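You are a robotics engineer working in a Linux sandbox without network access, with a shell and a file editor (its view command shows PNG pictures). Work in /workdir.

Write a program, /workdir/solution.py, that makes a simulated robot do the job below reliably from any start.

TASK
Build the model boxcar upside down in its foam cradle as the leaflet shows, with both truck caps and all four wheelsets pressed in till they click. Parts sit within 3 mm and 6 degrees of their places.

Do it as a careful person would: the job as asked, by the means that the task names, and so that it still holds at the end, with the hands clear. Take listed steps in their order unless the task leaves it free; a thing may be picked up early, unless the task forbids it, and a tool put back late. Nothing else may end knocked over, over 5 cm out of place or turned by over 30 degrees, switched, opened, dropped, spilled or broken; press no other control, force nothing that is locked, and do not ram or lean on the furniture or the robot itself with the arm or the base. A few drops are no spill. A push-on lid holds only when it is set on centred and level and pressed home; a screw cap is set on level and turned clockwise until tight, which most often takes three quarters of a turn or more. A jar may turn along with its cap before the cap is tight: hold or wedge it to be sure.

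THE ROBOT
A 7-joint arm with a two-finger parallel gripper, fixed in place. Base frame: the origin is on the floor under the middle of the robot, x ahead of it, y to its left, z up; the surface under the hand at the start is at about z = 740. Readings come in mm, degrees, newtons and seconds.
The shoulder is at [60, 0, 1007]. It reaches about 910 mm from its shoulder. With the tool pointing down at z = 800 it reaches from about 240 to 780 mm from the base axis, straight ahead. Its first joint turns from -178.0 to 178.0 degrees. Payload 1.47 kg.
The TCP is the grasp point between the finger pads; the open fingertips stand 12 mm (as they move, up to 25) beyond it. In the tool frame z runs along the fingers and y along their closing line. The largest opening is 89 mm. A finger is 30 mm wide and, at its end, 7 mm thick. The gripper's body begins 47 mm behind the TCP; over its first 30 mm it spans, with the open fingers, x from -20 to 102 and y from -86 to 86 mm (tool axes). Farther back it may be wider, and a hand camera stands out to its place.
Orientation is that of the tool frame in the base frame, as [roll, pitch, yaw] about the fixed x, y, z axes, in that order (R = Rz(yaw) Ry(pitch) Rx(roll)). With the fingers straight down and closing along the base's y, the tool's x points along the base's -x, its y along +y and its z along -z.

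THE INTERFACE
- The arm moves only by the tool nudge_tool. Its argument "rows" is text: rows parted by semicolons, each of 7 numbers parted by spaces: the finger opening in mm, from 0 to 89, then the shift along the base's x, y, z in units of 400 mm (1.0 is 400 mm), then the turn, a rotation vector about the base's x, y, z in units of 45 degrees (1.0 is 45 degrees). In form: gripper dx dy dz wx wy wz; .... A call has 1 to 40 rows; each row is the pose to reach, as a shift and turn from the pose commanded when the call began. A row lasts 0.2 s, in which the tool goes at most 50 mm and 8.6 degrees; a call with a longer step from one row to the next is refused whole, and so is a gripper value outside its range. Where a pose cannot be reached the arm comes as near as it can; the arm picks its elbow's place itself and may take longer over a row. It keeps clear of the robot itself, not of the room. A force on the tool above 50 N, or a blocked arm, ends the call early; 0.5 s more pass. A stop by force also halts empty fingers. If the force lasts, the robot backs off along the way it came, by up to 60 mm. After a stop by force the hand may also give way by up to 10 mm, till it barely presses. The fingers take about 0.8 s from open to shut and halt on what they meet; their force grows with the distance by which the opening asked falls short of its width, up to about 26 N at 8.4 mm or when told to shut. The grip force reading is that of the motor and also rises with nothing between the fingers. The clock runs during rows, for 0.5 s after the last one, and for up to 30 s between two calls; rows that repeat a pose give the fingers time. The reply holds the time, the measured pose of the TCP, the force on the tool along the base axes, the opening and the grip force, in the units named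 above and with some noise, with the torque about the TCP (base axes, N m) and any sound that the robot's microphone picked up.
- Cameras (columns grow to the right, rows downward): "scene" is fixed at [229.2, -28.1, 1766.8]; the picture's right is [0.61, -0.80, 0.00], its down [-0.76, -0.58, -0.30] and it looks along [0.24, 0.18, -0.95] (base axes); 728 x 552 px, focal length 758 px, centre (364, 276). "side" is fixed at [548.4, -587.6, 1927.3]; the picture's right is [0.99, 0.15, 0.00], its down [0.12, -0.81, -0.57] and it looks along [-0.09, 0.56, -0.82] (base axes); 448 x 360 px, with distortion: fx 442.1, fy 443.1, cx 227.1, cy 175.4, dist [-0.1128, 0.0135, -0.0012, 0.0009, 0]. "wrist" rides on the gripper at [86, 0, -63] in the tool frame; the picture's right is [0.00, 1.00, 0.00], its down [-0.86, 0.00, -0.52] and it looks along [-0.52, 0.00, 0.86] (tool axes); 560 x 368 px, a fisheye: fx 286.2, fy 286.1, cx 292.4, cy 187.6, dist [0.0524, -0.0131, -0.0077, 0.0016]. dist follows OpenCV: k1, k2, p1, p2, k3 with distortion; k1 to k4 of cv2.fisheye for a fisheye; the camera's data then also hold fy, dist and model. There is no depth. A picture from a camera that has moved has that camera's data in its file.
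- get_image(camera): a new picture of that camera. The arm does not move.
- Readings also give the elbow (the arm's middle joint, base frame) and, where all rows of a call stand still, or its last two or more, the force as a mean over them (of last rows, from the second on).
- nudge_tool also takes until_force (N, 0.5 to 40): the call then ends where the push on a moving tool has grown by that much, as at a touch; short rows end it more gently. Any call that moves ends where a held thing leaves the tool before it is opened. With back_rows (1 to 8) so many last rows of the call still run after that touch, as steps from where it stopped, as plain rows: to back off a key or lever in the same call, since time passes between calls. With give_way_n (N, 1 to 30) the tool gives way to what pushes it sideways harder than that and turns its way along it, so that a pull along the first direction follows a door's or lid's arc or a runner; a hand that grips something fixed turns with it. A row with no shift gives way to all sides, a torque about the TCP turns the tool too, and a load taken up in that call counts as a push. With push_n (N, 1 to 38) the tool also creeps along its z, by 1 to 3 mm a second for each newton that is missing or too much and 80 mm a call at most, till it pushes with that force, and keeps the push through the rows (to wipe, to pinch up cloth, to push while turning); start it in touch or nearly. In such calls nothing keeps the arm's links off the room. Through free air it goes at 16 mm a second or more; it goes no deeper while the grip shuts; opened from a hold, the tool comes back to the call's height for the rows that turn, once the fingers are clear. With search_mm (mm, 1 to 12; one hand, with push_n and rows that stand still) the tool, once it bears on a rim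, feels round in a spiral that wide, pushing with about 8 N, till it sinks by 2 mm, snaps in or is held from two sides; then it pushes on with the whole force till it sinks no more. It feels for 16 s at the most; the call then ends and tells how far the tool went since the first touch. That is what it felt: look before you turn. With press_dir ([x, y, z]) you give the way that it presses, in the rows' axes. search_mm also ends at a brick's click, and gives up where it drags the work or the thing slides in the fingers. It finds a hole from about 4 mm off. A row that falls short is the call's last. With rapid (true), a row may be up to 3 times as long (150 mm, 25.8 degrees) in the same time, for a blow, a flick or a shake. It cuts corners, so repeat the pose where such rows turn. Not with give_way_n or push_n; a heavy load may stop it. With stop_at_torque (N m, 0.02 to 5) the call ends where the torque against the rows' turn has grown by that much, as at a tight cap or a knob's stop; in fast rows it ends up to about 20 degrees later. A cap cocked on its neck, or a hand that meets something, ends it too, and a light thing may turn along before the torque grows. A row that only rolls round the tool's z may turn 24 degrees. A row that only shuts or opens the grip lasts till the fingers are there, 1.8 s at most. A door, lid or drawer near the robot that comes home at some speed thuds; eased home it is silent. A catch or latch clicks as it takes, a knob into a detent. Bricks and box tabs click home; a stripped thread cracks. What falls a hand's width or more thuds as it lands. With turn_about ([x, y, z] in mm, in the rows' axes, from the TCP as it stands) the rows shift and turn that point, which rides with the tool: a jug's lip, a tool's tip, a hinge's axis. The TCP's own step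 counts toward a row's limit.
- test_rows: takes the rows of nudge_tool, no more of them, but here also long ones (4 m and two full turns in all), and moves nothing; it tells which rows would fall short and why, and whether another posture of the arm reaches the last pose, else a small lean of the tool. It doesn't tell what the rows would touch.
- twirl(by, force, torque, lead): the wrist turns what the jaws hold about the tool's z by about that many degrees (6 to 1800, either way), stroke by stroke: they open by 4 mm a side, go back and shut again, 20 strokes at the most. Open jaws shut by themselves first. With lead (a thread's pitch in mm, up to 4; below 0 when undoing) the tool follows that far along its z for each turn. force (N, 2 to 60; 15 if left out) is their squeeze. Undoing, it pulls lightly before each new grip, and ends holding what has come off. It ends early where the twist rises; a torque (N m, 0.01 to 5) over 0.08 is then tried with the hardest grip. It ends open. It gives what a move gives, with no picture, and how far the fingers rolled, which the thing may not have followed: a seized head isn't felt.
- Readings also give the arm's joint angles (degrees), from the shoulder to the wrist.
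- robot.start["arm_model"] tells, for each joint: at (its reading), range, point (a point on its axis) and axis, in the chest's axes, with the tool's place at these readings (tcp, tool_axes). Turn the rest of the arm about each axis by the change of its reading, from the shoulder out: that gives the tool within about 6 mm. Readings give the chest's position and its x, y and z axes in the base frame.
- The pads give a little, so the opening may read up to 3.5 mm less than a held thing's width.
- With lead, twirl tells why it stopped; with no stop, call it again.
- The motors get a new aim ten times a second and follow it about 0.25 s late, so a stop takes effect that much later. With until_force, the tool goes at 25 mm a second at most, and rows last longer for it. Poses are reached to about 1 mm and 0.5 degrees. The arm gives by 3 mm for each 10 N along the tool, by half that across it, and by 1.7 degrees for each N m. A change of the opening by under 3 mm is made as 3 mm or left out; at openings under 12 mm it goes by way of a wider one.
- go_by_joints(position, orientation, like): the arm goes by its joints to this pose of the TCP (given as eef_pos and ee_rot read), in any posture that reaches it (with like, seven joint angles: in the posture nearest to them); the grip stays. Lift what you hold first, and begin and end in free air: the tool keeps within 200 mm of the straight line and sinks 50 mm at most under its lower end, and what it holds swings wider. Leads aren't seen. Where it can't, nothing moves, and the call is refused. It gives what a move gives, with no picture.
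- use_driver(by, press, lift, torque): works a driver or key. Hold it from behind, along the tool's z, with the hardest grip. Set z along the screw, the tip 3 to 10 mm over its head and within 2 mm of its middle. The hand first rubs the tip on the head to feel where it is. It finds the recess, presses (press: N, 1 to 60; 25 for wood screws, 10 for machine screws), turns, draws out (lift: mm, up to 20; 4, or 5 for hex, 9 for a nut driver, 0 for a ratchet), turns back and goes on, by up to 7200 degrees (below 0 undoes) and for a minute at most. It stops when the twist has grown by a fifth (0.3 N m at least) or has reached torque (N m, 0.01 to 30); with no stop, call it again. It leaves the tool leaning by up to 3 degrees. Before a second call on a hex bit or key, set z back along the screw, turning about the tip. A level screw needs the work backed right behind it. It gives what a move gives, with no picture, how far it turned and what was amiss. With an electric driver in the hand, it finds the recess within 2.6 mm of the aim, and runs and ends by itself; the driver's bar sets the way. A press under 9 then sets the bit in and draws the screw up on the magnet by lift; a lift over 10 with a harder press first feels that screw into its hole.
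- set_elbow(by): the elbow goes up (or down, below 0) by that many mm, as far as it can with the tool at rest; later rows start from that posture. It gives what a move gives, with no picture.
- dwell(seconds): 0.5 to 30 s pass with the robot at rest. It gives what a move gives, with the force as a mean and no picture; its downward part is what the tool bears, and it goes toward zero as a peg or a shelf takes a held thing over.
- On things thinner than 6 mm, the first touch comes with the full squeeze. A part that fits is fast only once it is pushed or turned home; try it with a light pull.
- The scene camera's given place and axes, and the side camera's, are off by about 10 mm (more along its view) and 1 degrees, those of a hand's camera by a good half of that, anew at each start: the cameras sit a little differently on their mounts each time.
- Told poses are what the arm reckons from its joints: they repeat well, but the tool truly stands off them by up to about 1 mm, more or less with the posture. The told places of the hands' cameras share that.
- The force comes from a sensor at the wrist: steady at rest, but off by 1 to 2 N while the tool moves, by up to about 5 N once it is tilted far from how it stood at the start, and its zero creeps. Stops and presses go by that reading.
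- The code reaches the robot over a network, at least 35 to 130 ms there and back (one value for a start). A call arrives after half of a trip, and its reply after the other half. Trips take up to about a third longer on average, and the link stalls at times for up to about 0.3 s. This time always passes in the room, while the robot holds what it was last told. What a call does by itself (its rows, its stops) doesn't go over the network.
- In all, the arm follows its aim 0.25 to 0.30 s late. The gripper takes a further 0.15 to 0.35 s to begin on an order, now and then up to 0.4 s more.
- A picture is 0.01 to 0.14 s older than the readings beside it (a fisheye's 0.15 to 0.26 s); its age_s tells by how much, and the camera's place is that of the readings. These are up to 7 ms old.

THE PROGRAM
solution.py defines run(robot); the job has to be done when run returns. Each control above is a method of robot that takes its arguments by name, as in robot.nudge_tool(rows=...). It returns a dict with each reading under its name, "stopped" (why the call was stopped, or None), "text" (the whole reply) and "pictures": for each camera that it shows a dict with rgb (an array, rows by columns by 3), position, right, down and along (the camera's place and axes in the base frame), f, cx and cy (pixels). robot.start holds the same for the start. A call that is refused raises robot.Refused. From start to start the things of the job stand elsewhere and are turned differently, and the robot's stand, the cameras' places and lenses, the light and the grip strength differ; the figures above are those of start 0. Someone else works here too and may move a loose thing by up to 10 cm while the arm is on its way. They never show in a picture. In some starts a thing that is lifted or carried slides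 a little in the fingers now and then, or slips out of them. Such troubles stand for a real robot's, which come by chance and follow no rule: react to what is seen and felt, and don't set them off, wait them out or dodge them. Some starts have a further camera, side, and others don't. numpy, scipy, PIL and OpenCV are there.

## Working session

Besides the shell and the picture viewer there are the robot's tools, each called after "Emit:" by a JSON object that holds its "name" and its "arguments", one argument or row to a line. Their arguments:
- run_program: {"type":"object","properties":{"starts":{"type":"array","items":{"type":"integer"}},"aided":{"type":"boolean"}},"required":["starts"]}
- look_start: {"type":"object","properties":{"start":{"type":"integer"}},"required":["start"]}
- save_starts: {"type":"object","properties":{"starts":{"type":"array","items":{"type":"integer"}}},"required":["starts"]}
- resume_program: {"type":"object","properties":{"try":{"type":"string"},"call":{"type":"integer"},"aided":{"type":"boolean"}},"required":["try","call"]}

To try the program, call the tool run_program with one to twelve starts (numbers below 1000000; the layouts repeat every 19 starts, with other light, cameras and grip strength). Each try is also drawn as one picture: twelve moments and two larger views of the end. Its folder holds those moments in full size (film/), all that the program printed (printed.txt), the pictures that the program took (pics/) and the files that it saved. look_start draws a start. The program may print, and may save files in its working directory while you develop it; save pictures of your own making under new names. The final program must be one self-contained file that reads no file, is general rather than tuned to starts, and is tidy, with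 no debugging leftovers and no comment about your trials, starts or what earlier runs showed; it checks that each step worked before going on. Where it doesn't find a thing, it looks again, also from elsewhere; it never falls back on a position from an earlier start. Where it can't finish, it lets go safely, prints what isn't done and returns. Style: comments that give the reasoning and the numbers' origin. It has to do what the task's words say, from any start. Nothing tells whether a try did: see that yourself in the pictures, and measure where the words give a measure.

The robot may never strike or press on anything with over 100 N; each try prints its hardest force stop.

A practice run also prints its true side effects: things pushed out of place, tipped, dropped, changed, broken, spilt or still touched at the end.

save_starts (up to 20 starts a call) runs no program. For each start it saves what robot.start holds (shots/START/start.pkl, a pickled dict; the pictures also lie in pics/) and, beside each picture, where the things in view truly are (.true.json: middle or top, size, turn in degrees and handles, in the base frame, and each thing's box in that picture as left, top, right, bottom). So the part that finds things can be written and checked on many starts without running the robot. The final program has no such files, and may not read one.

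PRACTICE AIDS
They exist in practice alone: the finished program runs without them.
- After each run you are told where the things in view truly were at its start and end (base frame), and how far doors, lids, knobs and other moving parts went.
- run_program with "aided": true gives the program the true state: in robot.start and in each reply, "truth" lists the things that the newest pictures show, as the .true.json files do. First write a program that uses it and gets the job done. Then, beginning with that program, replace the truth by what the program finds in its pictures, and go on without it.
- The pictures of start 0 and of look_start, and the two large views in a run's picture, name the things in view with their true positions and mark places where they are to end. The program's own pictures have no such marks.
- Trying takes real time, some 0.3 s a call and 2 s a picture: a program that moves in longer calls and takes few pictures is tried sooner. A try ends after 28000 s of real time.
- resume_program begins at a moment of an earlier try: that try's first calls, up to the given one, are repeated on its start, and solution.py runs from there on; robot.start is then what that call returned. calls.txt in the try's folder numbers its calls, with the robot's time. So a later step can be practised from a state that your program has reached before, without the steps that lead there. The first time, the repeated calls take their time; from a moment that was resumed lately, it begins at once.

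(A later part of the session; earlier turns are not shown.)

View /workdir/v/m0.png

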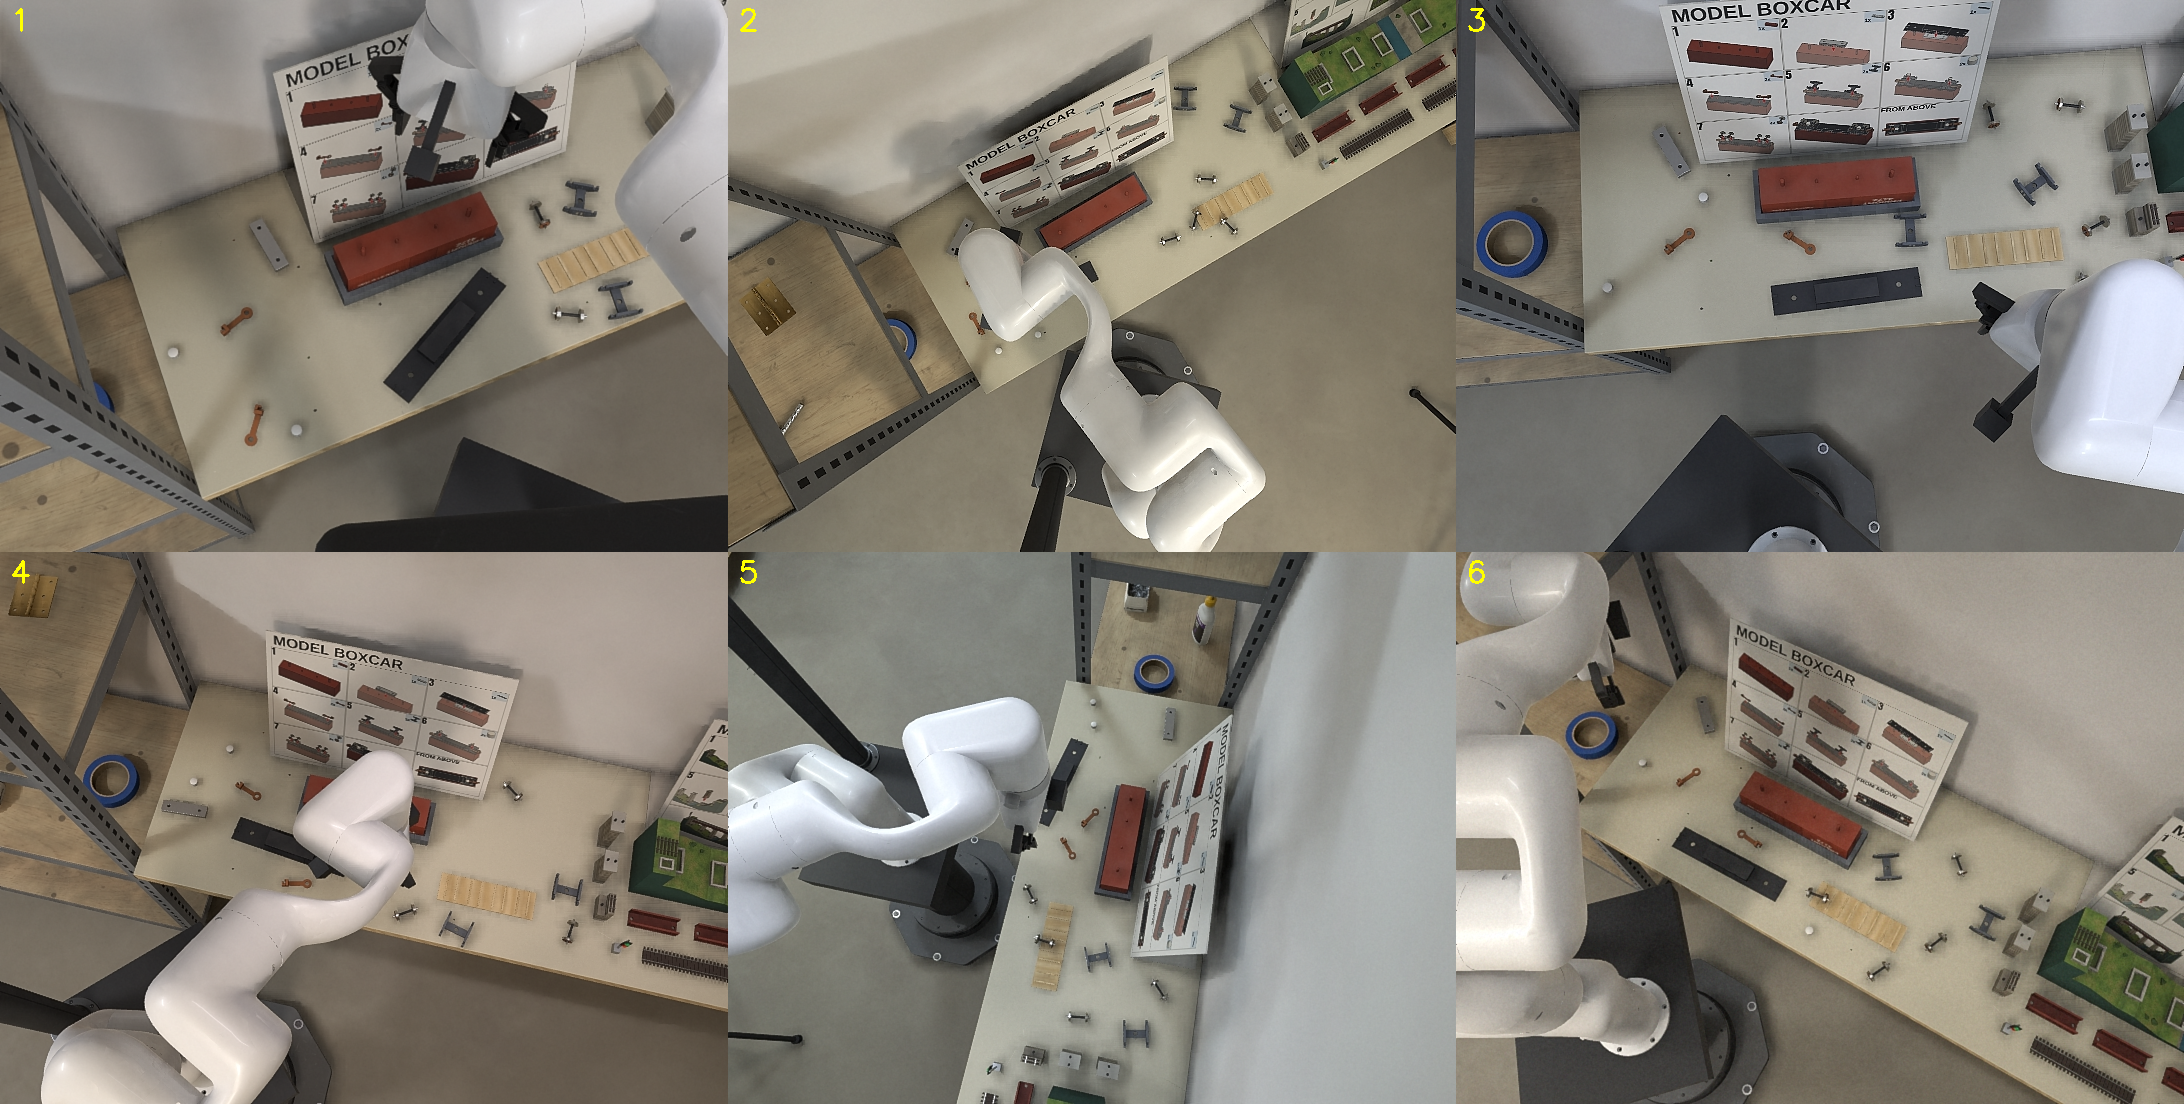

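View /workdir/v/m1.png

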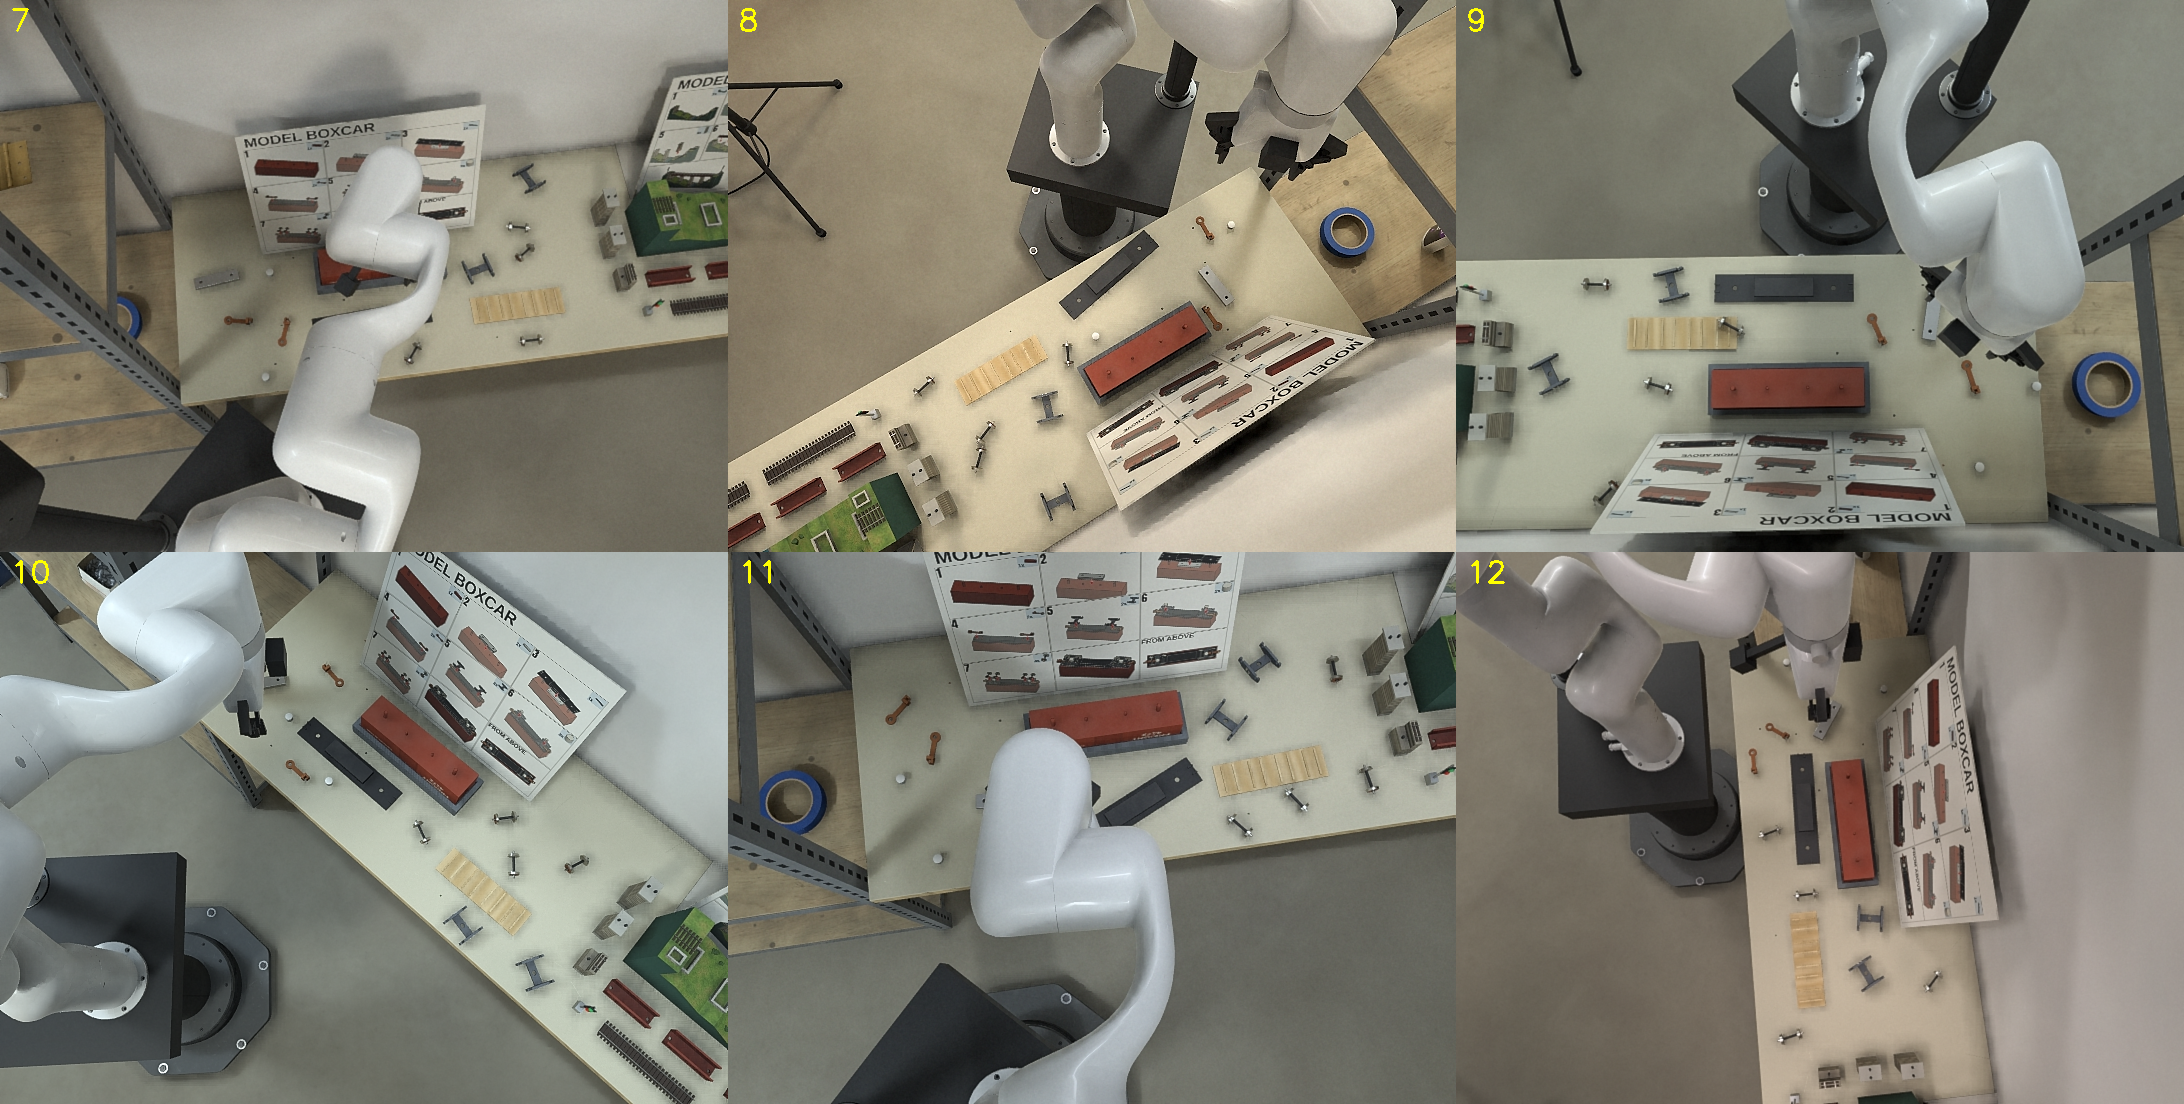

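View /workdir/v/m2.png

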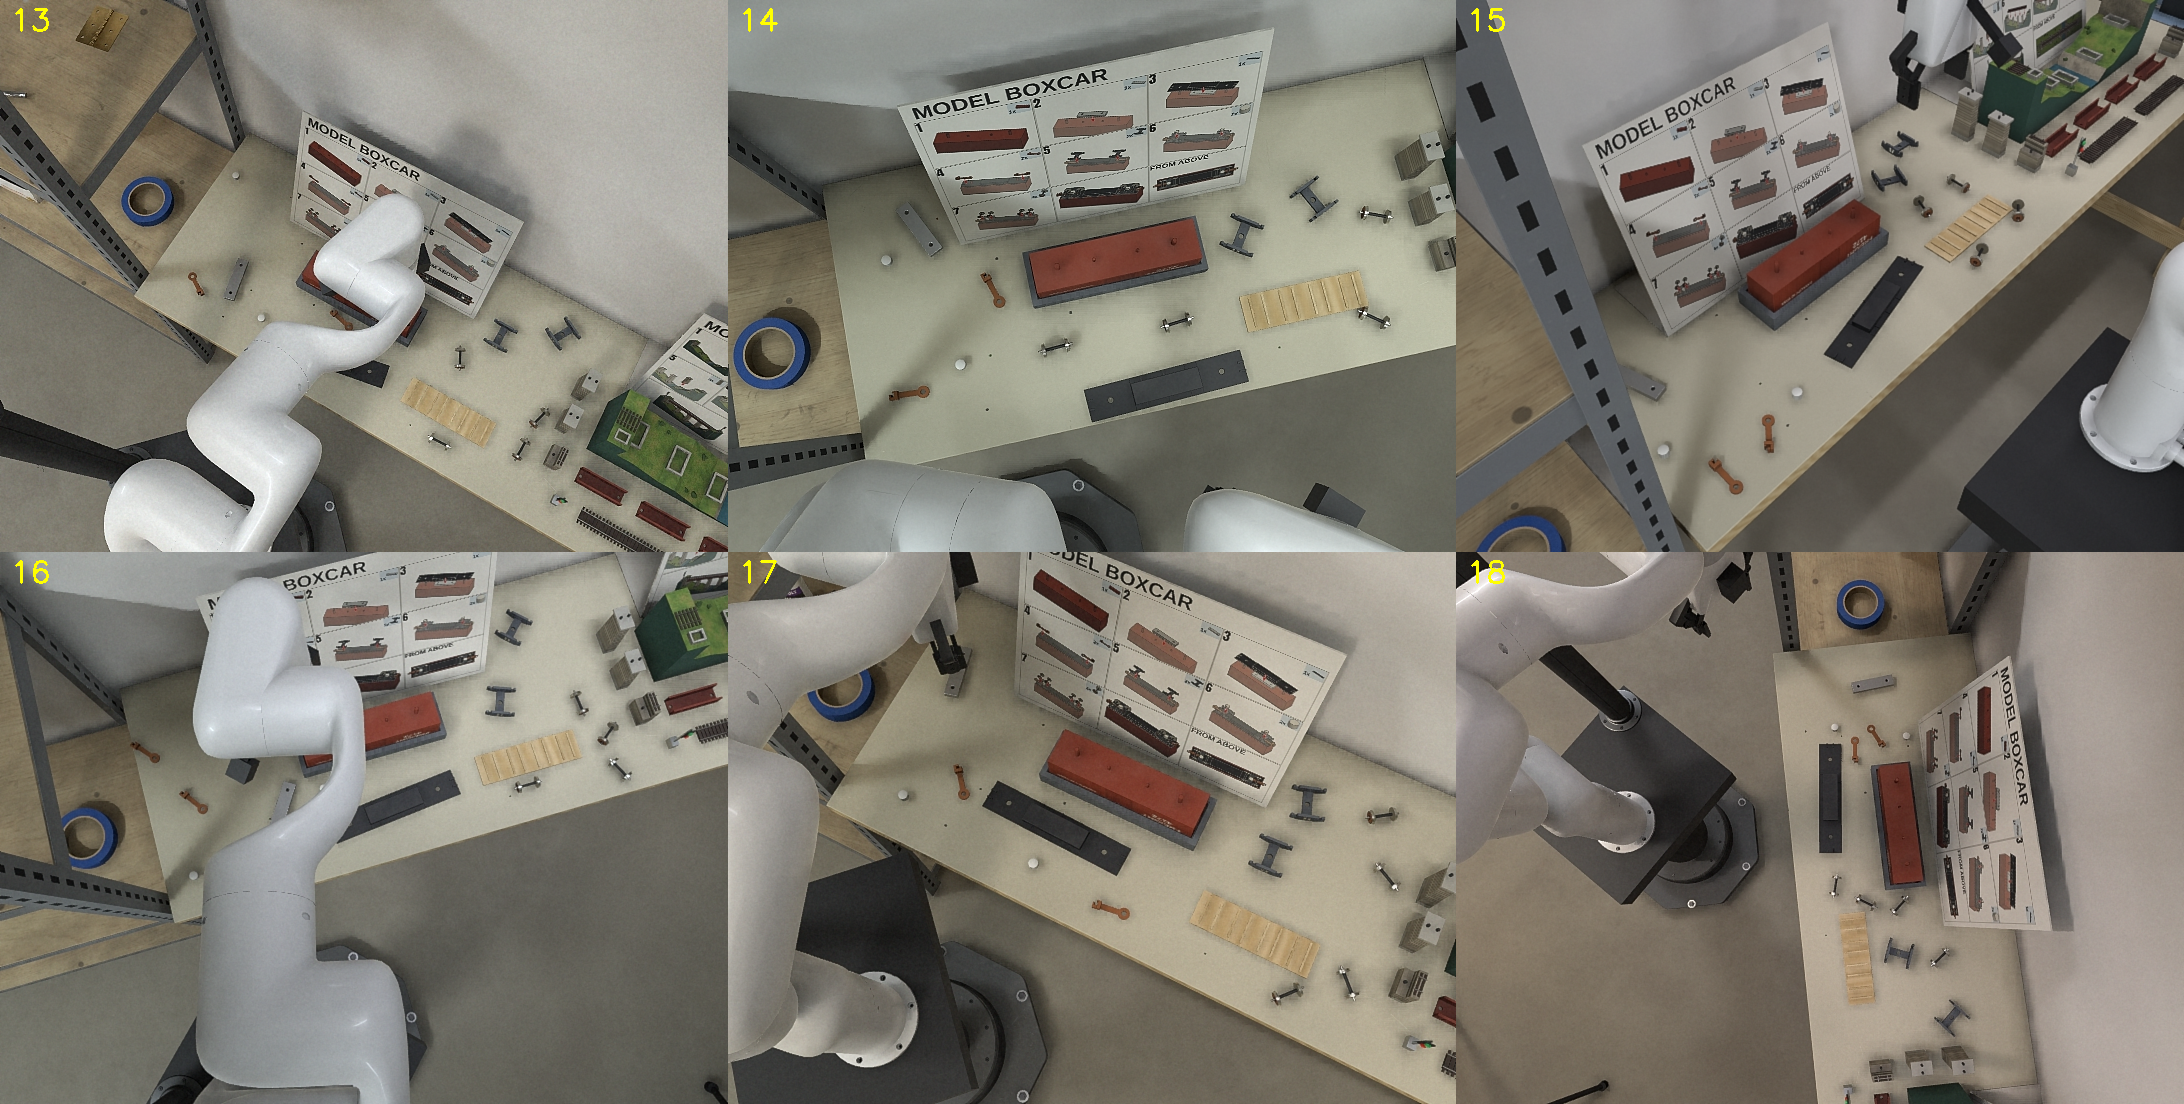

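```bash
cd /workdir; cat > truth.py <<'E'
import json,glob,numpy as np
def things(i):
    th={}
    for f in glob.glob(f'shots/{i}/pics/*.true.json'):
        for t in json.load(open(f))['things']:
            th[(t['name'],tuple(t['centre']))]=t
    return list(th.values())
E
python3 -c "
from truth import *
import collections
D=collections.defaultdict(list)
for i in range(19):
    T=things(i)
    b=[t for t in T if t['name']=='boxcar body']
    if not b: continue
    b=b[0]; a=np.radians(b['yaw']); u=np.array([np.cos(a),np.sin(a)]); v=np.array([-u[1],u[0]]); c=np.array(b['centre'][:2])
    print(i,'robot at',np.round([-c@u,-c@v]),b['yaw'])
    for t in T:
        p=np.array(t['centre'][:2])-c
        D[t['name']].append((round(p@u),round(p@v),round((t['yaw']-b['yaw']+180)%360-180),round(np.hypot(t['centre'][0]-60,t['centre'][1]))))
for k,l in D.items():
    a=np.array(l); print(k,a.min(0),a.max(0))
    if k in('wheelset','truck frame','boxcar leaflet','wheelset holder','medium stone pier'): print('   ',sorted(l,key=lambda x:-x[3])[:22])
"

```

```text
0 robot at [-210. -490.] -45.0
1 robot at [ -10. -540.] -45.0
2 robot at [-161. -490.] -45.0
3 robot at [-160. -590.] -45.0
4 robot at [-210. -540.] -45.0
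5 robot at [  90. -540.] -90.0
6 robot at [-110. -490.] -45.0
7 robot at [-260. -490.] -45.0
8 robot at [-161. -490.] -45.0
9 robot at [-110. -540.] -45.0
10 robot at [-160. -690.] -45.0
11 robot at [-260. -590.] -45.0
12 robot at [-210. -440.] -90.0
13 robot at [ -10. -540.] -45.0
15 robot at [  90. -540.] -90.0
16 robot at [-260. -540.] -45.0
17 robot at [-210. -490.] -45.0
steel weight [-339 -116 -173  351] [-173  111  174  675]
underframe [-169 -168 -179  297] [ 27 -87 178 558]
knuckle coupler [-375 -181 -172  208] [ 57  84 172 678]
truck frame [ 109 -186 -169  378] [402 150 179 808]
    [(327, 150, -158, 808), (298, 118, -45, 803), (264, 78, 117, 789), (371, 132, 150, 715), (272, 148, -97, 712), (402, -161, -119, 712), (303, 124, 148, 710), (390, -66, 88, 705), (380, 27, 131, 688), (245, 100, 18, 686), (310, -14, -60, 683), (192, -11, 42, 675), (234, -5, -21, 669), (240, 65, 33, 655), (380, -28, 27, 649), (381, 95, -169, 644), (333, 111, 89, 639), (390, -4, 0, 637), (287, -2, 117, 624), (269, 69, 179, 614), (262, -181, 78, 601), (227, 2, 2, 598)]
truck cap [-388 -187 -172  262] [120 124 159 718]
wheelset [   2 -185 -179  306] [406 154 178 844]
    [(381, 47, -1, 844), (384, 111, 77, 827), (342, 35, 159, 823), (347, 128, -55, 772), (257, 105, 6, 752), (332, 104, 73, 744), (281, 154, -45, 740), (385, 45, -120, 740), (262, 104, -128, 739), (362, -45, -176, 736), (196, 18, -40, 735), (393, -141, 6, 733), (314, 120, 45, 724), (390, -110, -52, 721), (260, -40, -140, 716), (283, 47, 76, 703), (388, -175, 25, 687), (392, -88, 113, 686), (406, -143, 170, 674), (285, -8, -56, 667), (359, 13, -44, 663), (388, -118, 43, 646)]
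boxcar leaflet [-42 124  -2 562] [ 81 142   1 798]
    [(0, 141, 0, 798), (-1, 142, 0, 723), (18, 129, -1, 670), (-1, 142, 0, 661), (0, 141, 0, 640), (81, 136, 0, 635), (0, 133, 1, 634), (-30, 128, 0, 620), (-13, 128, 1, 611), (28, 124, 1, 607), (-18, 135, 0, 602), (29, 132, -2, 598), (-23, 127, 1, 593), (-42, 135, 1, 588), (-5, 135, 1, 586), (0, 141, 0, 562)]
boxcar body [  0   0   0 434] [  0   0   0 658]
hinge [-546  105    8  589] [-545  105    8  769]
wheelset holder [ 247 -110    0  403] [ 250 -102    1  576]
    [(250, -110, 0, 576), (250, -110, 0, 571), (250, -110, 0, 569), (250, -110, 0, 445), (247, -102, 1, 409), (250, -110, 0, 403)]
coach bolt [-624  -85   27  664] [-624  -85   27  664]
medium stone pier [445 -21   0 581] [445 -20   0 631]
    [(445, -21, 0, 631), (445, -20, 0, 581)]
```

Emit:
{"name": "look_start", "arguments": {
  "start": 11
}}

```text
time_s: 0.0
eef_pos: [369.0, 130.8, 1048.7]
ee_rot: [179.9, 0.0, -180.0]
contact_force: [0.0, 0.0, 0.0]
wrist_torque: [0.0, 0.0, 0.0]
width: 88.9
gripper_force: 0.1
joint angles: [66.3, -34.9, -32.7, 129.2, -18.2, 81.6, -138.7]
elbow: [33.1, -132.2, 1273.0]
chest position: [-0.1, -0.0, 1007.1]
chest axes: [[1.0, 0.0002, 0.0], [-0.0002, 1.0, 0.0], [0.0, 0.0, 1.0]]
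pictures: runs/002_start11/pics/000_scene.png, runs/002_start11/pics/000_wrist.png, runs/002_start11/pics/000_side.png
```

```bash
cd /workdir; mkdir -p src; cat > src/xbase.py <<'E'
import pickle, numpy as np
from scipy.spatial.transform import Rotation as Rot
def rotz(a): return Rot.from_euler('z',a,degrees=True).as_matrix()
def down(phi,tilt=0.0):
    R=rotz(phi)@np.diag([1.,-1,-1])
    return R@Rot.from_euler('y',tilt,degrees=True).as_matrix()
class Arm:
    def __init__(s,robot):
        s.r=robot; s.last=robot.start; s.sync(); s.g=89; s.log=[]
    def meas(s):
        return np.array(s.last['eef_pos']),Rot.from_euler('xyz',s.last['ee_rot'],degrees=True).as_matrix()
    def sync(s): s.p,s.R=s.meas()
    def rows(s,poses):
        return '; '.join('%.2f '%g+' '.join('%.6f'%x for x in np.r_[(p-s.p)/400,Rot.from_matrix(R@s.R.T).as_rotvec(degrees=True)/45]) for p,R,g in poses)
    def go(s,p=None,R=None,g=None,step=45,hold=1,**kw):
        p=s.p if p is None else np.array(p,float); R=s.R if R is None else R; g=s.g if g is None else g
        w=Rot.from_matrix(R@s.R.T).as_rotvec()
        n=int(max(1,np.ceil(np.linalg.norm(p-s.p)/step),np.ceil(np.degrees(np.linalg.norm(w))/8)))
        P=[(s.p+(p-s.p)*k/n,Rot.from_rotvec(w*k/n).as_matrix()@s.R,g) for k in range(1,n+1)]
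        P+=[P[-1]]*hold
        s.last=s.r.nudge_tool(rows=s.rows(P),**kw); s.g=g
        s.p,s.R=p,R
        m,Rm=s.meas()
        print('go',np.round(p,1),'err',np.round(m-p,2),np.round(Rot.from_matrix(Rm@R.T).as_rotvec(degrees=True),2),'F',s.last['contact_force'],'w',s.last['width'],s.last['gripper_force'],'J',s.last['joint angles'],s.last['stopped'],list(s.last.get('pictures',{})))
        if s.last['stopped']: s.sync(); print(s.last['text'])
        return s.last
    def pic(s,name,cam='wrist'):
        r=s.r.get_image(camera=cam)
        d=dict(r['pictures'][cam]); d['name']=name; d['cam']=cam; d['tcp']=r.get('eef_pos'); d['rot']=r.get('ee_rot'); d['width']=r.get('width'); d['truth']=r.get('truth')
        s.log.append(d); return d
    def save(s): pickle.dump(s.log,open('log.pkl','wb'))
E
cat > src/x1.py <<'E'
def run(robot):
    a=Arm(robot)
    u=np.array([1,-1,0])/2**.5; v=np.array([1,1,0])/2**.5; c=np.array([495,198,0.]); Z=np.array([0,0,1.])
    def B(x,y,z): return c+x*u+y*v+z*Z
    try:
        print(a.go(B(-150,-60,1050),down(135))['text'])
        for x in (-250,-100,50,200,350):
            a.go(B(x+40,-40,1000),down(135)); a.pic('survey%d'%x)
        print(robot.get_image(camera='scene')['text'])
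        a.go(B(0,-60,1000),down(135))
        # leaflet
        a.go(B(0,-60,1000),down(200))
        for x in (-130,0,130):
            a.go(B(x,0,900),down(215,-30)); a.pic('leaf%d'%x)
            a.go(B(x,-10,860),down(215,-30)); a.pic('leafb%d'%x)
        a.go(B(0,-60,950),down(135))
        for x in (-90,-40,20,80,120):
            a.go(B(x,0,850),down(135)); a.pic('body%d'%x)
        a.go(B(0,-60,900),down(135))
        for name,p,yaw in (('weight',(290,265),55),('coupler',(296,353),63),('cap',(347,441),90),('uf',(389-70,155+67),136),('uf2',(389+20,155-19),136),('truck',(472,-42),119),('wheel',(566,-132),112)):
            for d in (0,-90):
                R=down(yaw+d if yaw>100 else yaw+d+90)
                x=R[:,0]
                q=np.array([p[0],p[1],0.])-x*35
                a.go([a.p[0],a.p[1],880]); a.go(q+880*Z,R); a.go(q+785*Z,R); a.pic(name+str(d))
        a.go([a.p[0],a.p[1],900])
    finally:
        a.save()
E
cat src/xbase.py src/x1.py > solution.py
```

```text
(no output)
```

Emit:
{"name": "run_program", "arguments": {
  "starts": [0],
  "aided": true
}}

```text
start 0: the program ran to its end; ended at 117 s after 95 calls; force stops 0; side effects: none; picture: runs/003_start0/film.png
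truly, at the start (base frame, mm): steel weight middle [290.0, 265.0, 744.0], turned 55.0 degrees; underframe middle [389.0, 155.0, 746.0], turned -44.0 degrees; knuckle coupler middle [296.0, 353.0, 745.0], turned 63.0 degrees; truck frame middle [711.0, 74.0, 748.0], turned -12.0 degrees; knuckle coupler middle [243.0, 385.0, 745.0], turned 44.0 degrees; truck frame middle [472.0, -42.0, 748.0], turned -61.0 degrees; truck cap middle [416.0, 206.0, 745.0], turned 50.0 degrees; wheelset middle [803.0, 37.0, 750.0], turned 28.0 degrees; wheelset middle [610.0, 55.0, 750.0], turned -15.0 degrees; truck cap middle [347.0, 441.0, 745.0], turned -160.0 degrees; wheelset middle [677.0, -58.0, 750.0], turned 41.0 degrees; wheelset middle [566.0, -132.0, 750.0], turned -158.0 degrees; boxcar leaflet middle [569.0, 304.0, 885.0], turned -44.0 degrees; boxcar body middle [495.0, 198.0, 785.0], turned -45.0 degrees
truly, at the end (base frame, mm): steel weight middle [290.0, 265.0, 744.0], turned 55.0 degrees; underframe middle [389.0, 155.0, 746.0], turned -44.0 degrees; knuckle coupler middle [296.0, 353.0, 745.0], turned 63.0 degrees; truck frame middle [711.0, 74.0, 748.0], turned -12.0 degrees; knuckle coupler middle [243.0, 385.0, 745.0], turned 44.0 degrees; truck frame middle [472.0, -42.0, 748.0], turned -61.0 degrees; truck cap middle [416.0, 206.0, 745.0], turned 50.0 degrees; wheelset middle [803.0, 37.0, 750.0], turned 28.0 degrees; wheelset middle [610.0, 55.0, 750.0], turned -15.0 degrees; truck cap middle [347.0, 441.0, 745.0], turned -160.0 degrees; wheelset middle [677.0, -58.0, 750.0], turned 41.0 degrees; wheelset middle [566.0, -132.0, 750.0], turned -158.0 degrees; wheelset holder middle [594.0, -56.0, 743.0], turned -45.0 degrees; stone abutment middle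 [753.0, -187.0, 770.0], turned -45.0 degrees; track signal middle [732.0, -258.0, 781.0], turned -135.0 degrees; medium stone pier middle [796.0, -131.0, 782.0], turned -45.0 degrees
 0.  -0.  -0.1] F [0.0, -0.1, -0.2] w 88.8 0.1 J [88.1, -24.6, -67.8, 141.2, -29.1, 52.4, -94.8] None []
go [384.7 110.8 880. ] err [-10.59   9.78  -0.2 ] [ 0.14 -0.14  0.1 ] F [0.0, -0.4, -0.1] w 88.8 0.1 J [63.4, -25.0, -42.4, 150.7, -21.7, 50.2, -8.1] None []
go [384.7 110.8 785. ] err [-10.49   9.78  -0.2 ] [ 0.07  0.07 -0.  ] F [-0.1, -0.2, 0.0] w 88.8 0.0 J [70.9, -4.7, -51.4, 156.1, -7.9, 27.1, -19.4] None []
go [384.7 110.8 880. ] err [-10.39   9.28  -0.4 ] [-0.  -0.   0.1] F [-0.2, 0.1, 0.5] w 88.8 0.0 J [64.3, -25.1, -43.2, 150.5, -22.1, 50.6, -7.7] None []
go [489.  -72.6 880. ] err [-10.17   9.21  -0.7 ] [0.04 0.14 0.2 ] F [0.0, -0.3, -0.3] w 88.8 0.2 J [81.3, -30.8, -85.1, 132.1, -37.3, 57.2, -99.7] None []
go [489.  -72.6 785. ] err [-10.47   9.71  -1.  ] [-0.01  0.22  0.2 ] F [-0.2, 0.1, -0.4] w 88.8 0.1 J [99.8, -33.4, -109.4, 135.1, -48.3, 44.1, -93.2] None []
go [489.  -72.6 880. ] err [-10.47  10.01  -0.6 ] [-0.05  0.09  0.2 ] F [-0.2, -0.5, -0.4] w 88.8 0.1 J [81.0, -29.9, -84.9, 132.3, -36.5, 56.6, -100.1] None []
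go [441.4 -59.  880. ] err [-10.69   9.87  -0.4 ] [ 0.05 -0.09 -0.1 ] F [0.0, -0.3, -0.1] w 88.8 0.0 J [51.4, -20.6, -58.0, 143.5, -22.9, 50.1, -18.6] None []
go [441.4 -59.  785. ] err [-10.39   9.47  -0.5 ] [-0. -0.  0.] F [0.1, -0.2, -0.1] w 88.8 0.0 J [62.6, 9.1, -67.9, 148.3, 17.3, 29.4, -49.3] None []
go [441.4 -59.  880. ] err [-10.79   9.07   0.  ] [-0.04 -0.14 -0.  ] F [-0.2, -0.4, -0.3] w 88.8 0.0 J [53.8, -22.3, -60.3, 143.3, -25.2, 50.9, -17.0] None []
go [ 579.1 -164.5  880. ] err [-10.51   9.25  -0.8 ] [ 0.09  0.04 -0.1 ] F [-0.2, -0.3, -0.3] w 88.8 0.1 J [104.1, -39.4, -109.3, 107.6, -41.6, 64.3, -101.1] None []
go [ 579.1 -164.5  785. ] err [-11.11   9.55  -0.9 ] [ 0.06  0.13 -0.2 ] F [-0.1, 0.0, 0.2] w 88.8 0.0 J [110.3, -46.6, -119.8, 110.5, -50.6, 54.7, -96.2] None []
go [ 579.1 -164.5  880. ] err [-10.41  10.15  -0.6 ] [-0.   0.  -0.2] F [-0.5, -0.1, -0.3] w 88.8 0.1 J [104.3, -38.9, -109.7, 107.7, -41.1, 64.0, -101.3] None []
go [ 533.5 -145.1  880. ] err [-10.75  10.01   0.  ] [-0.22  0.02  0.2 ] F [0.0, -0.3, -0.3] w 88.8 0.0 J [103.2, -18.2, -116.1, 121.1, -21.0, 52.5, -23.1] None []
go [ 533.5 -145.1  785. ] err [-10.55   9.61  -0.9 ] [-0.17  0.15  0.3 ] F [0.3, -0.2, 0.2] w 88.8 0.0 J [114.7, -29.8, -129.9, 123.7, -35.2, 41.8, -13.7] None []
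go [ 533.5 -145.1  900. ] err [-11.05   9.91  -0.7 ] [-0.  -0.  -0.2] F [-0.2, -0.6, 0.0] w 88.8 0.0 J [101.6, -15.3, -114.6, 120.1, -17.2, 54.6, -25.5] None []
```

```bash
cd /workdir; ls runs/003_start0 runs/003_start0/pics | head -20; head -70 runs/003_start0/printed.txt | cut -c1-260; head -5 runs/003_start0/calls.txt | cut -c1-300
```

```text
runs/003_start0:
calls.txt
film
film.png
log.pkl
pics
printed.txt
solution.py

runs/003_start0/pics:
000_scene.json
000_scene.png
000_side.json
000_side.png
000_wrist.json
000_wrist.png
003_wrist.json
003_wrist.png
005_wrist.json
005_wrist.png
go [ 346.5  261.6 1050. ] err [-0.11 -0.44  0.  ] [ 0.21 -0.07  0.1 ] F [0.2, 0.2, -0.1] w 88.8 0.0 J [44.5, -17.9, -1.9, 121.5, -0.5, 76.2, -92.2] None []
time_s: 2.0
eef_pos: [346.4, 261.2, 1050.0]
ee_rot: [179.8, -0.1, 135.1]
contact_force: [0.2, 0.2, -0.1]
wrist_torque: [-0.03, 0.03, 0.01]
width: 88.8
gripper_force: 0.0
joint angles: [44.5, -17.9, -1.9, 121.5, -0.5, 76.2, -92.2]
elbow: [33.1, -29.0, 1302.1]
joints allow a turn about the tool's z of: [280.0, -90.0]
chest position: [0.3, -0.1, 1006.9]
chest axes: [[1.0, 0.0, 0.0], [0.0, 1.0, 0.0], [0.0, 0.0, 1.0]]
go [ 318.2  318.2 1000. ] err [-0.82 -0.21 -0.3 ] [ 0.07 -0.07  0.2 ] F [-0.2, -0.1, -0.2] w 88.8 0.0 J [47.4, -12.8, 3.3, 125.0, 0.8, 67.7, -84.8] None []
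go [ 424.3  212.1 1000. ] err [ 0.01 -0.24 -0.3 ] [ 0.07 -0.07  0.1 ] F [0.1, 0.0, -0.1] w 88.8 0.1 J [38.9, -10.5, -8.2, 122.7, -1.5, 67.6, -103.7] None []
go [ 530.4  106.1 1000. ] err [ 0.54 -0.78 -1.  ] [0.14 0.   0.1 ] F [0.0, 0.1, -0.1] w 88.8 0.2 J [30.3, 1.3, -18.0, 110.1, 0.6, 68.5, -122.9] None []
go [ 636.4    0.  1000. ] err [ 0.28 -0.61 -0.1 ] [0.14 0.   0.1 ] F [-0.2, 0.2, 0.0] w 88.8 0.2 J [17.8, 21.3, -22.3, 85.5, 8.4, 74.8, -140.5] None []
go [ 742.5 -106.1 1000. ] err [-10.29   9.56   0.1 ] [ 0.   -0.14  0.2 ] F [0.2, 0.3, 0.1] w 88.8 0.0 J [-4.5, 59.8, -19.9, 20.8, 17.4, 100.3, -146.8] None []
taken
go [ 452.6  155.6 1000. ] err [-10.47   9.53  -0.9 ] [-0.   0.   0.2] F [0.1, -0.1, 0.4] w 88.8 0.0 J [27.1, -11.3, -3.5, 123.7, -0.7, 67.7, -111.2] None []
go [ 452.6  155.6 1000. ] err [-10.47   9.63  -0.3 ] [0.  0.  0.1] F [0.2, -0.1, 0.1] w 88.8 0.1 J [32.5, -11.4, -8.4, 123.5, -1.8, 67.8, -175.2] None []
go [403.1 289.9 900. ] err [-10.78   9.58  -0.3 ] [ 0.13 -0.03 -0.05] F [0.2, 0.2, -0.1] w 88.8 0.1 J [33.9, -11.8, 7.3, 154.7, -13.9, 7.3, -160.2] None []
go [396.  282.9 860. ] err [-10.31   9.55  -0.4 ] [ 0.13 -0.03 -0.05] F [-0.4, 0.0, -0.3] w 88.8 0.0 J [18.6, -6.1, 18.6, 156.8, -30.8, -1.3, -146.3] None []
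go [495. 198. 900.] err [-10.2   9.9  -0.5] [ 0.13 -0.03 -0.05] F [-0.2, 0.8, -0.3] w 88.8 0.0 J [81.9, -12.4, -60.7, 149.3, -20.3, 8.1, -176.5] None []
go [487.9 190.9 860. ] err [-10.53   9.77  -0.2 ] [ 0.06 -0.08 -0.1 ] F [-0.5, 0.2, 0.0] w 88.8 0.2 J [104.4, -8.7, -85.2, 152.5, -21.6, -0.6, -176.2] None []
go [586.9 106.1 900. ] err [-10.22   9.62  -0.5 ] [ 0.13 -0.03 -0.05] F [0.0, 0.6, -0.2] w 88.8 0.0 J [107.1, -31.1, -98.9, 133.6, -45.1, 19.5, -175.3] None []
go [579.9  99.  860. ] err [-10.95   9.69  -0.5 ] [ 0.13 -0.03 -0.05] F [0.0, 0.3, 0.2] w 88.8 0.1 J [111.5, -34.6, -107.2, 134.7, -58.3, 15.9, -166.9] None []
go [452.6 155.6 950. ] err [-10.87   9.93  -0.1 ] [-0.   -0.28  0.  ] F [0.1, -0.1, 0.1] w 88.8 0.1 J [87.6, -19.1, -59.5, 129.3, -18.8, 61.7, -96.4] None []
go [431.4 261.6 850. ] err [-10.06   9.66  -0.3 ] [-0.07 -0.07 -0.1 ] F [0.2, -0.1, -0.2] w 88.8 0.0 J [97.7, 13.4, -61.8, 129.9, 16.6, 45.0, -110.3] None []
go [466.7 226.3 850. ] err [-10.72   9.32  -0.8 ] [ 0.  -0.  -0.1] F [0.0, 0.5, 0.0] w 88.8 0.0 J [89.6, 15.7, -60.2, 127.8, 19.1, 45.9, -118.1] None []
go [509.1 183.9 850. ] err [-10.24   9.44  -0.4 ] [ 0.  -0.  -0.1] F [0.2, 0.2, -0.3] w 88.8 0.0 J [80.1, 20.5, -58.8, 123.3, 23.7, 48.2, -128.2] None []
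go [551.6 141.4 850. ] err [-10.47   9.57  -0.2 ] [ 0.  -0.  -0.1] F [-0.5, -0.3, -0.3] w 88.8 0.0 J [68.8, 25.2, -55.2, 117.4, 26.7, 50.8, -136.3] None []
go [579.9 113.1 850. ] err [-10.15   9.45  -0.4 ] [ 0.  -0.  -0.1] F [0.0, 0.1, 0.1] w 88.8 0.1 J [62.2, 29.4, -54.0, 112.4, 29.6, 53.3, -141.7] None []
go [452.6 155.6 900. ] err [-10.57   9.93  -0.6 ] [-0.07 -0.07 -0.1 ] F [0.3, 0.2, 0.1] w 88.8 0.0 J [92.2, -13.3, -67.0, 134.1, -15.6, 52.2, -99.4] None []
go [452.6 155.6 880. ] err [-10.67   9.23  -0.4 ] [ 0.  -0.  -0.1] F [-0.3, -0.3, -0.1] w 88.8 0.0 J [94.6, -9.4, -70.4, 135.8, -12.1, 48.1, -102.3] None []
go [318.7 244.9 880. ] err [-11.37   9.48  -0.5 ] [ 0.02 -0.14  0.2 ] F [-0.3, -0.1, 0.1] w 88.8 0.1 J [94.2, -22.0, -47.9, 147.3, -21.4, 49.7, -82.6] None []
go [318.7 244.9 785. ] err [-10.27   9.18   0.  ] [ 0.08 -0.06  0.1 ] F [-0.3, 0.1, -0.2] w 88.8 0.0 J [103.3, -0.1, -57.6, 152.7, -0.2, 27.3, -99.3] None []
go [318.7 244.9 880. ] err [-10.37   9.58   0.  ] [ 0.16 -0.11  0.1 ] F [-0.2, -0.3, -0.4] w 88.8 0.1 J [95.7, -22.6, -49.5, 147.2, -22.4, 50.0, -81.9] None []
go [269.9 236.3 880. ] err [-10.32   9.27  -0.8 ] [-0.17 -0.25 -0.  ] F [-0.2, 0.0, 0.3] w 88.8 0.1 J [77.7, -25.6, -27.0, 154.5, -15.2, 49.6, 8.0] None []
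go [269.9 236.3 785. ] err [-10.62   9.37   0.1 ] [-0.17 -0.25  0.1 ] F [-0.3, 0.0, 0.0] w 88.8 0.1 J [80.1, -7.6, -30.8, 160.0, -9.3, 26.8, 2.7] None []
go [269.9 236.3 880. ] err [-10.52   9.37  -0.4 ] [-0.06 -0.08 -0.1 ] F [0.0, -0.2, -0.3] w 88.8 0.0 J [77.8, -25.7, -27.2, 154.5, -15.2, 49.7, 8.0] None []
go [327.2 337.1 880. ] err [-9.99  9.79 -0.2 ] [-0.13 -0.04  0.2 ] F [0.1, -0.1, -0.1] w 88.8 0.1 J [96.9, -0.4, -43.4, 132.7, -0.6, 47.7, -99.3] None []
go [327.2 337.1 785. ] err [-10.59   8.79  -0.5 ] [-0.22  0.    0.1 ] F [0.0, 0.2, 0.4] w 88.8 0.2 J [94.7, 15.5, -40.1, 136.4, 18.1, 33.1, -112.8] None []
go [327.2 337.1 880. ] err [-10.79   9.29  -0.4 ] [-0.13 -0.04  0.1 ] F [-0.3, 0.3, -0.1] w 88.8 0.1 J [97.9, -0.6, -44.3, 132.8, -0.7, 47.6, -99.0] None []
go [280.1 321.8 880. ] err [-10.01   9.59  -0.3 ] [-0.18 -0.13  0.1 ] F [-0.6, -0.2, 0.1] w 88.8 0.0 J [94.6, -9.3, -36.5, 140.6, -7.8, 47.3, 0.7] None []
go [280.1 321.8 785. ] err [-10.21   9.19  -0.1 ] [-0.27 -0.09  0.1 ] F [-0.3, 0.0, -0.2] w 88.8 0.0 J [93.7, 7.2, -35.1, 144.9, 7.9, 29.6, -11.2] None []
go [280.1 321.8 880. ] err [-10.51   9.39  -0.4 ] [-0.18 -0.13  0.2 ] F [-0.3, -0.4, 0.4] w 88.8 0.1 J [97.6, -9.8, -39.5, 140.7, -8.7, 47.3, 1.3] None []
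go [382. 441. 880.] err [-10.7   9.5  -0.3] [0.1 0.2 0.1] F [-0.6, 0.2, 0.2] w 88.8 0.0 J [83.3, 22.9, -31.6, 105.7, 14.6, 55.4, -134.6] None []
go [382. 441. 785.] err [-10.1   9.1  -0.9] [-0.1  0.1  0. ] F [-0.3, -0.2, -0.2] w 88.8 0.0 J [78.8, 31.9, -25.6, 109.2, 19.6, 43.3, -137.8] None []
go [382. 441. 880.] err [-10.6   9.1  -0.1] [-0.  0.  0.] F [-0.4, 0.1, 0.0] w 88.8 0.1 J [81.8, 22.4, -29.7, 105.9, 13.3, 55.1, -133.6] None []
go [347. 406. 880.] err [-10.4   9.5  -0.3] [0.2 0.1 0.1] F [-0.1, -0.3, -0.2] w 88.8 0.0 J [99.8, 15.9, -46.0, 117.8, 14.8, 51.8, -44.4] None []
go [347. 406. 785.] err [-10.8   9.3  -0.8] [0.1 0.1 0.2] F [0.0, -0.7, 0.2] w 88.8 0.0 J [94.1, 27.6, -38.8, 120.8, 27.0, 40.2, -52.7] None []
go [347. 406. 880.] err [-10.8   9.2  -0.3] [-0.  -0.1  0. ] F [-0.2, 0.3, 0.0] w 88.8 0.1 J [100.6, 16.1, -46.8, 117.8, 14.8, 51.9, -44.3] None []
go [344.2 197.7 880. ] err [-10.18   9.41  -0.5 ] [ 0.21 -0.07  0.2 ] F [0.0, 0.0, -0.1] w 88.8 0.2 J [90.5, -28.0, -52.9, 148.9, -28.0, 52.3, -77.1] None []
go [344.2 197.7 785. ] err [-10.58   9.71  -0.2 ] [ 0.07 -0.07  0.1 ] F [0.0, 0.2, 0.0] w 88.8 0.0 J [106.7, -5.5, -71.5, 154.7, -11.3, 27.4, -90.8] None []
go [344.2 197.7 880. ] err [-10.78   9.41  -0.4 ] [ 0.21 -0.07  0.1 ] F [-0.4, 0.1, -0.2] w 88.8 0.0 J [90.5, -28.1, -52.8, 148.9, -28.2, 52.3, -76.9] None []
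go [294.7 196.8 880. ] err [-11.19   9.58  -0.8 ] [-0.21 -0.07  0.1 ] F [-0.1, 0.1, 0.0] w 88.8 0.1 J [70.8, -28.9, -28.5, 156.5, -17.5, 50.9, 10.6] None []
go [294.7 196.8 785. ] err [-10.29   9.28   0.  ] [-0.21 -0.07  0.1 ] F [-0.2, 0.1, 0.0] w 88.8 0.0 J [73.6, -10.1, -33.7, 162.1, -12.8, 27.1, 5.6] None []
go [294.7 196.8 880. ] err [-10.79   9.28  -0.1 ] [-0.21 -0.07  0.2 ] F [-0.2, -0.3, -0.5] w 88.8 0.0 J [71.1, -29.1, -28.9, 156.4, -17.8, 51.1, 10.6] None []
go [434.2 111.7 880. ] err [-10.88   9.81   0.  ] [-0.14  0.14 -0.2 ] F [-0.5, 0.0, 0.1] w 88.8 0.0 J [90.6, -26.7, -69.8, 140.7, -31.6, 53.8, -92.8] None []
go [434.2 111.7 785. ] err [-10.48  10.01  -0.5 ] [ 0.  -0.  -0.1] F [0.1, 0.4, -0.5] w 88.8 0.1 J [121.5, -19.2, -106.4, 145.0, -34.2, 34.3, -92.5] None []
go [434.2 111.7 880. ] err [-10.78   9.51  -0.3 ] [ 0.  -0.  -0.1] F [0.0, -0.1, -0.2] w 88.8 0.1 J [88.1, -24.6, -67.8, 141.2, -29.1, 52.4, -94.8] None []
go [384.7 110.8 880. ] err [-10.59   9.78  -0.2 ] [ 0.14 -0.14  0.1 ] F [0.0, -0.4, -0.1] w 88.8 0.1 J [63.4, -25.0, -42.4, 150.7, -21.7, 50.2, -8.1] None []
go [384.7 110.8 785. ] err [-10.49   9.78  -0.2 ] [ 0.07  0.07 -0.  ] F [-0.1, -0.2, 0.0] w 88.8 0.0 J [70.9, -4.7, -51.4, 156.1, -7.9, 27.1, -19.4] None []
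go [384.7 110.8 880. ] err [-10.39   9.28  -0.4 ] [-0.  -0.   0.1] F [-0.2, 0.1, 0.5] w 88.8 0.0 J [64.3, -25.1, -43.2, 150.5, -22.1, 50.6, -7.7] None []
go [489.  -72.6 880. ] err [-10.17   9.21  -0.7 ] [0.04 0.14 0.2 ] F [0.0, -0.3, -0.3] w 88.8 0.2 J [81.3, -30.8, -85.1, 132.1, -37.3, 57.2, -99.7] None []
go [489.  -72.6 785. ] err [-10.47   9.71  -1.  ] [-0.01  0.22  0.2 ] F [-0.2, 0.1, -0.4] w 88.8 0.1 J [99.8, -33.4, -109.4, 135.1, -48.3, 44.1, -93.2] None []
go [489.  -72.6 880. ] err [-10.47  10.01  -0.6 ] [-0.05  0.09  0.2 ] F [-0.2, -0.5, -0.4] w 88.8 0.1 J [81.0, -29.9, -84.9, 132.3, -36.5, 56.6, -100.1] None []
go [441.4 -59.  880. ] err [-10.69   9.87  -0.4 ] [ 0.05 -0.09 -0.1 ] F [0.0, -0.3, -0.1] w 88.8 0.0 J [51.4, -20.6, -58.0, 143.5, -22.9, 50.1, -18.6] None []
go [441.4 -59.  785. ] err [-10.39   9.47  -0.5 ] [-0. -0.  0.] F [0.1, -0.2, -0.1] w 88.8 0.0 J [62.6, 9.1, -67.9, 148.3, 17.3, 29.4, -49.3] None []
1 2.0 s nudge_tool
2 3.2 s nudge_tool
3 3.2 s get_image
4 5.0 s nudge_tool
5 5.0 s get_image
```

```bash
cd /workdir; cat > mont.py <<'E'
import pickle,cv2,numpy as np
def mont(ims,cols,out,scale=1.0,names=None):
    L=[]
    for k,im in enumerate(ims):
        im=cv2.resize(im,None,fx=scale,fy=scale,interpolation=cv2.INTER_CUBIC if scale>=1 else cv2.INTER_AREA)
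        im=np.ascontiguousarray(im)
        if names: cv2.putText(im,str(names[k]),(4,16),0,.55,(0,255,255),1,cv2.LINE_AA)
        L.append(im)
    h=max(i.shape[0] for i in L); w=max(i.shape[1] for i in L)
    rows=(len(L)+cols-1)//cols
    M=np.zeros((rows*h,cols*w,3),np.uint8)
    for k,im in enumerate(L): M[k//cols*h:k//cols*h+im.shape[0],k%cols*w:k%cols*w+im.shape[1]]=im
    cv2.imwrite(out,M)
E
python3 -c "
from mont import *
L=pickle.load(open('runs/003_start0/log.pkl','rb'))
print([d['name'] for d in L])
f=lambda p:[d for d in L if d['name'].startswith(p)]
a=f('leaf'); mont([np.rot90(d['rgb'],2)[:,:,::-1] for d in a],2,'v/a.png',1.5)
a=f('survey')+f('body')[:4]; mont([d['rgb'][:,:,::-1] for d in a],3,'v/b.png',1)
"

```

```text
['survey-250', 'survey-100', 'survey50', 'survey200', 'survey350', 'leaf-130', 'leafb-130', 'leaf0', 'leafb0', 'leaf130', 'leafb130', 'body-90', 'body-40', 'body20', 'body80', 'body120', 'weight0', 'weight-90', 'coupler0', 'coupler-90', 'cap0', 'cap-90', 'uf0', 'uf-90', 'uf20', 'uf2-90', 'truck0', 'truck-90', 'wheel0', 'wheel-90']
```

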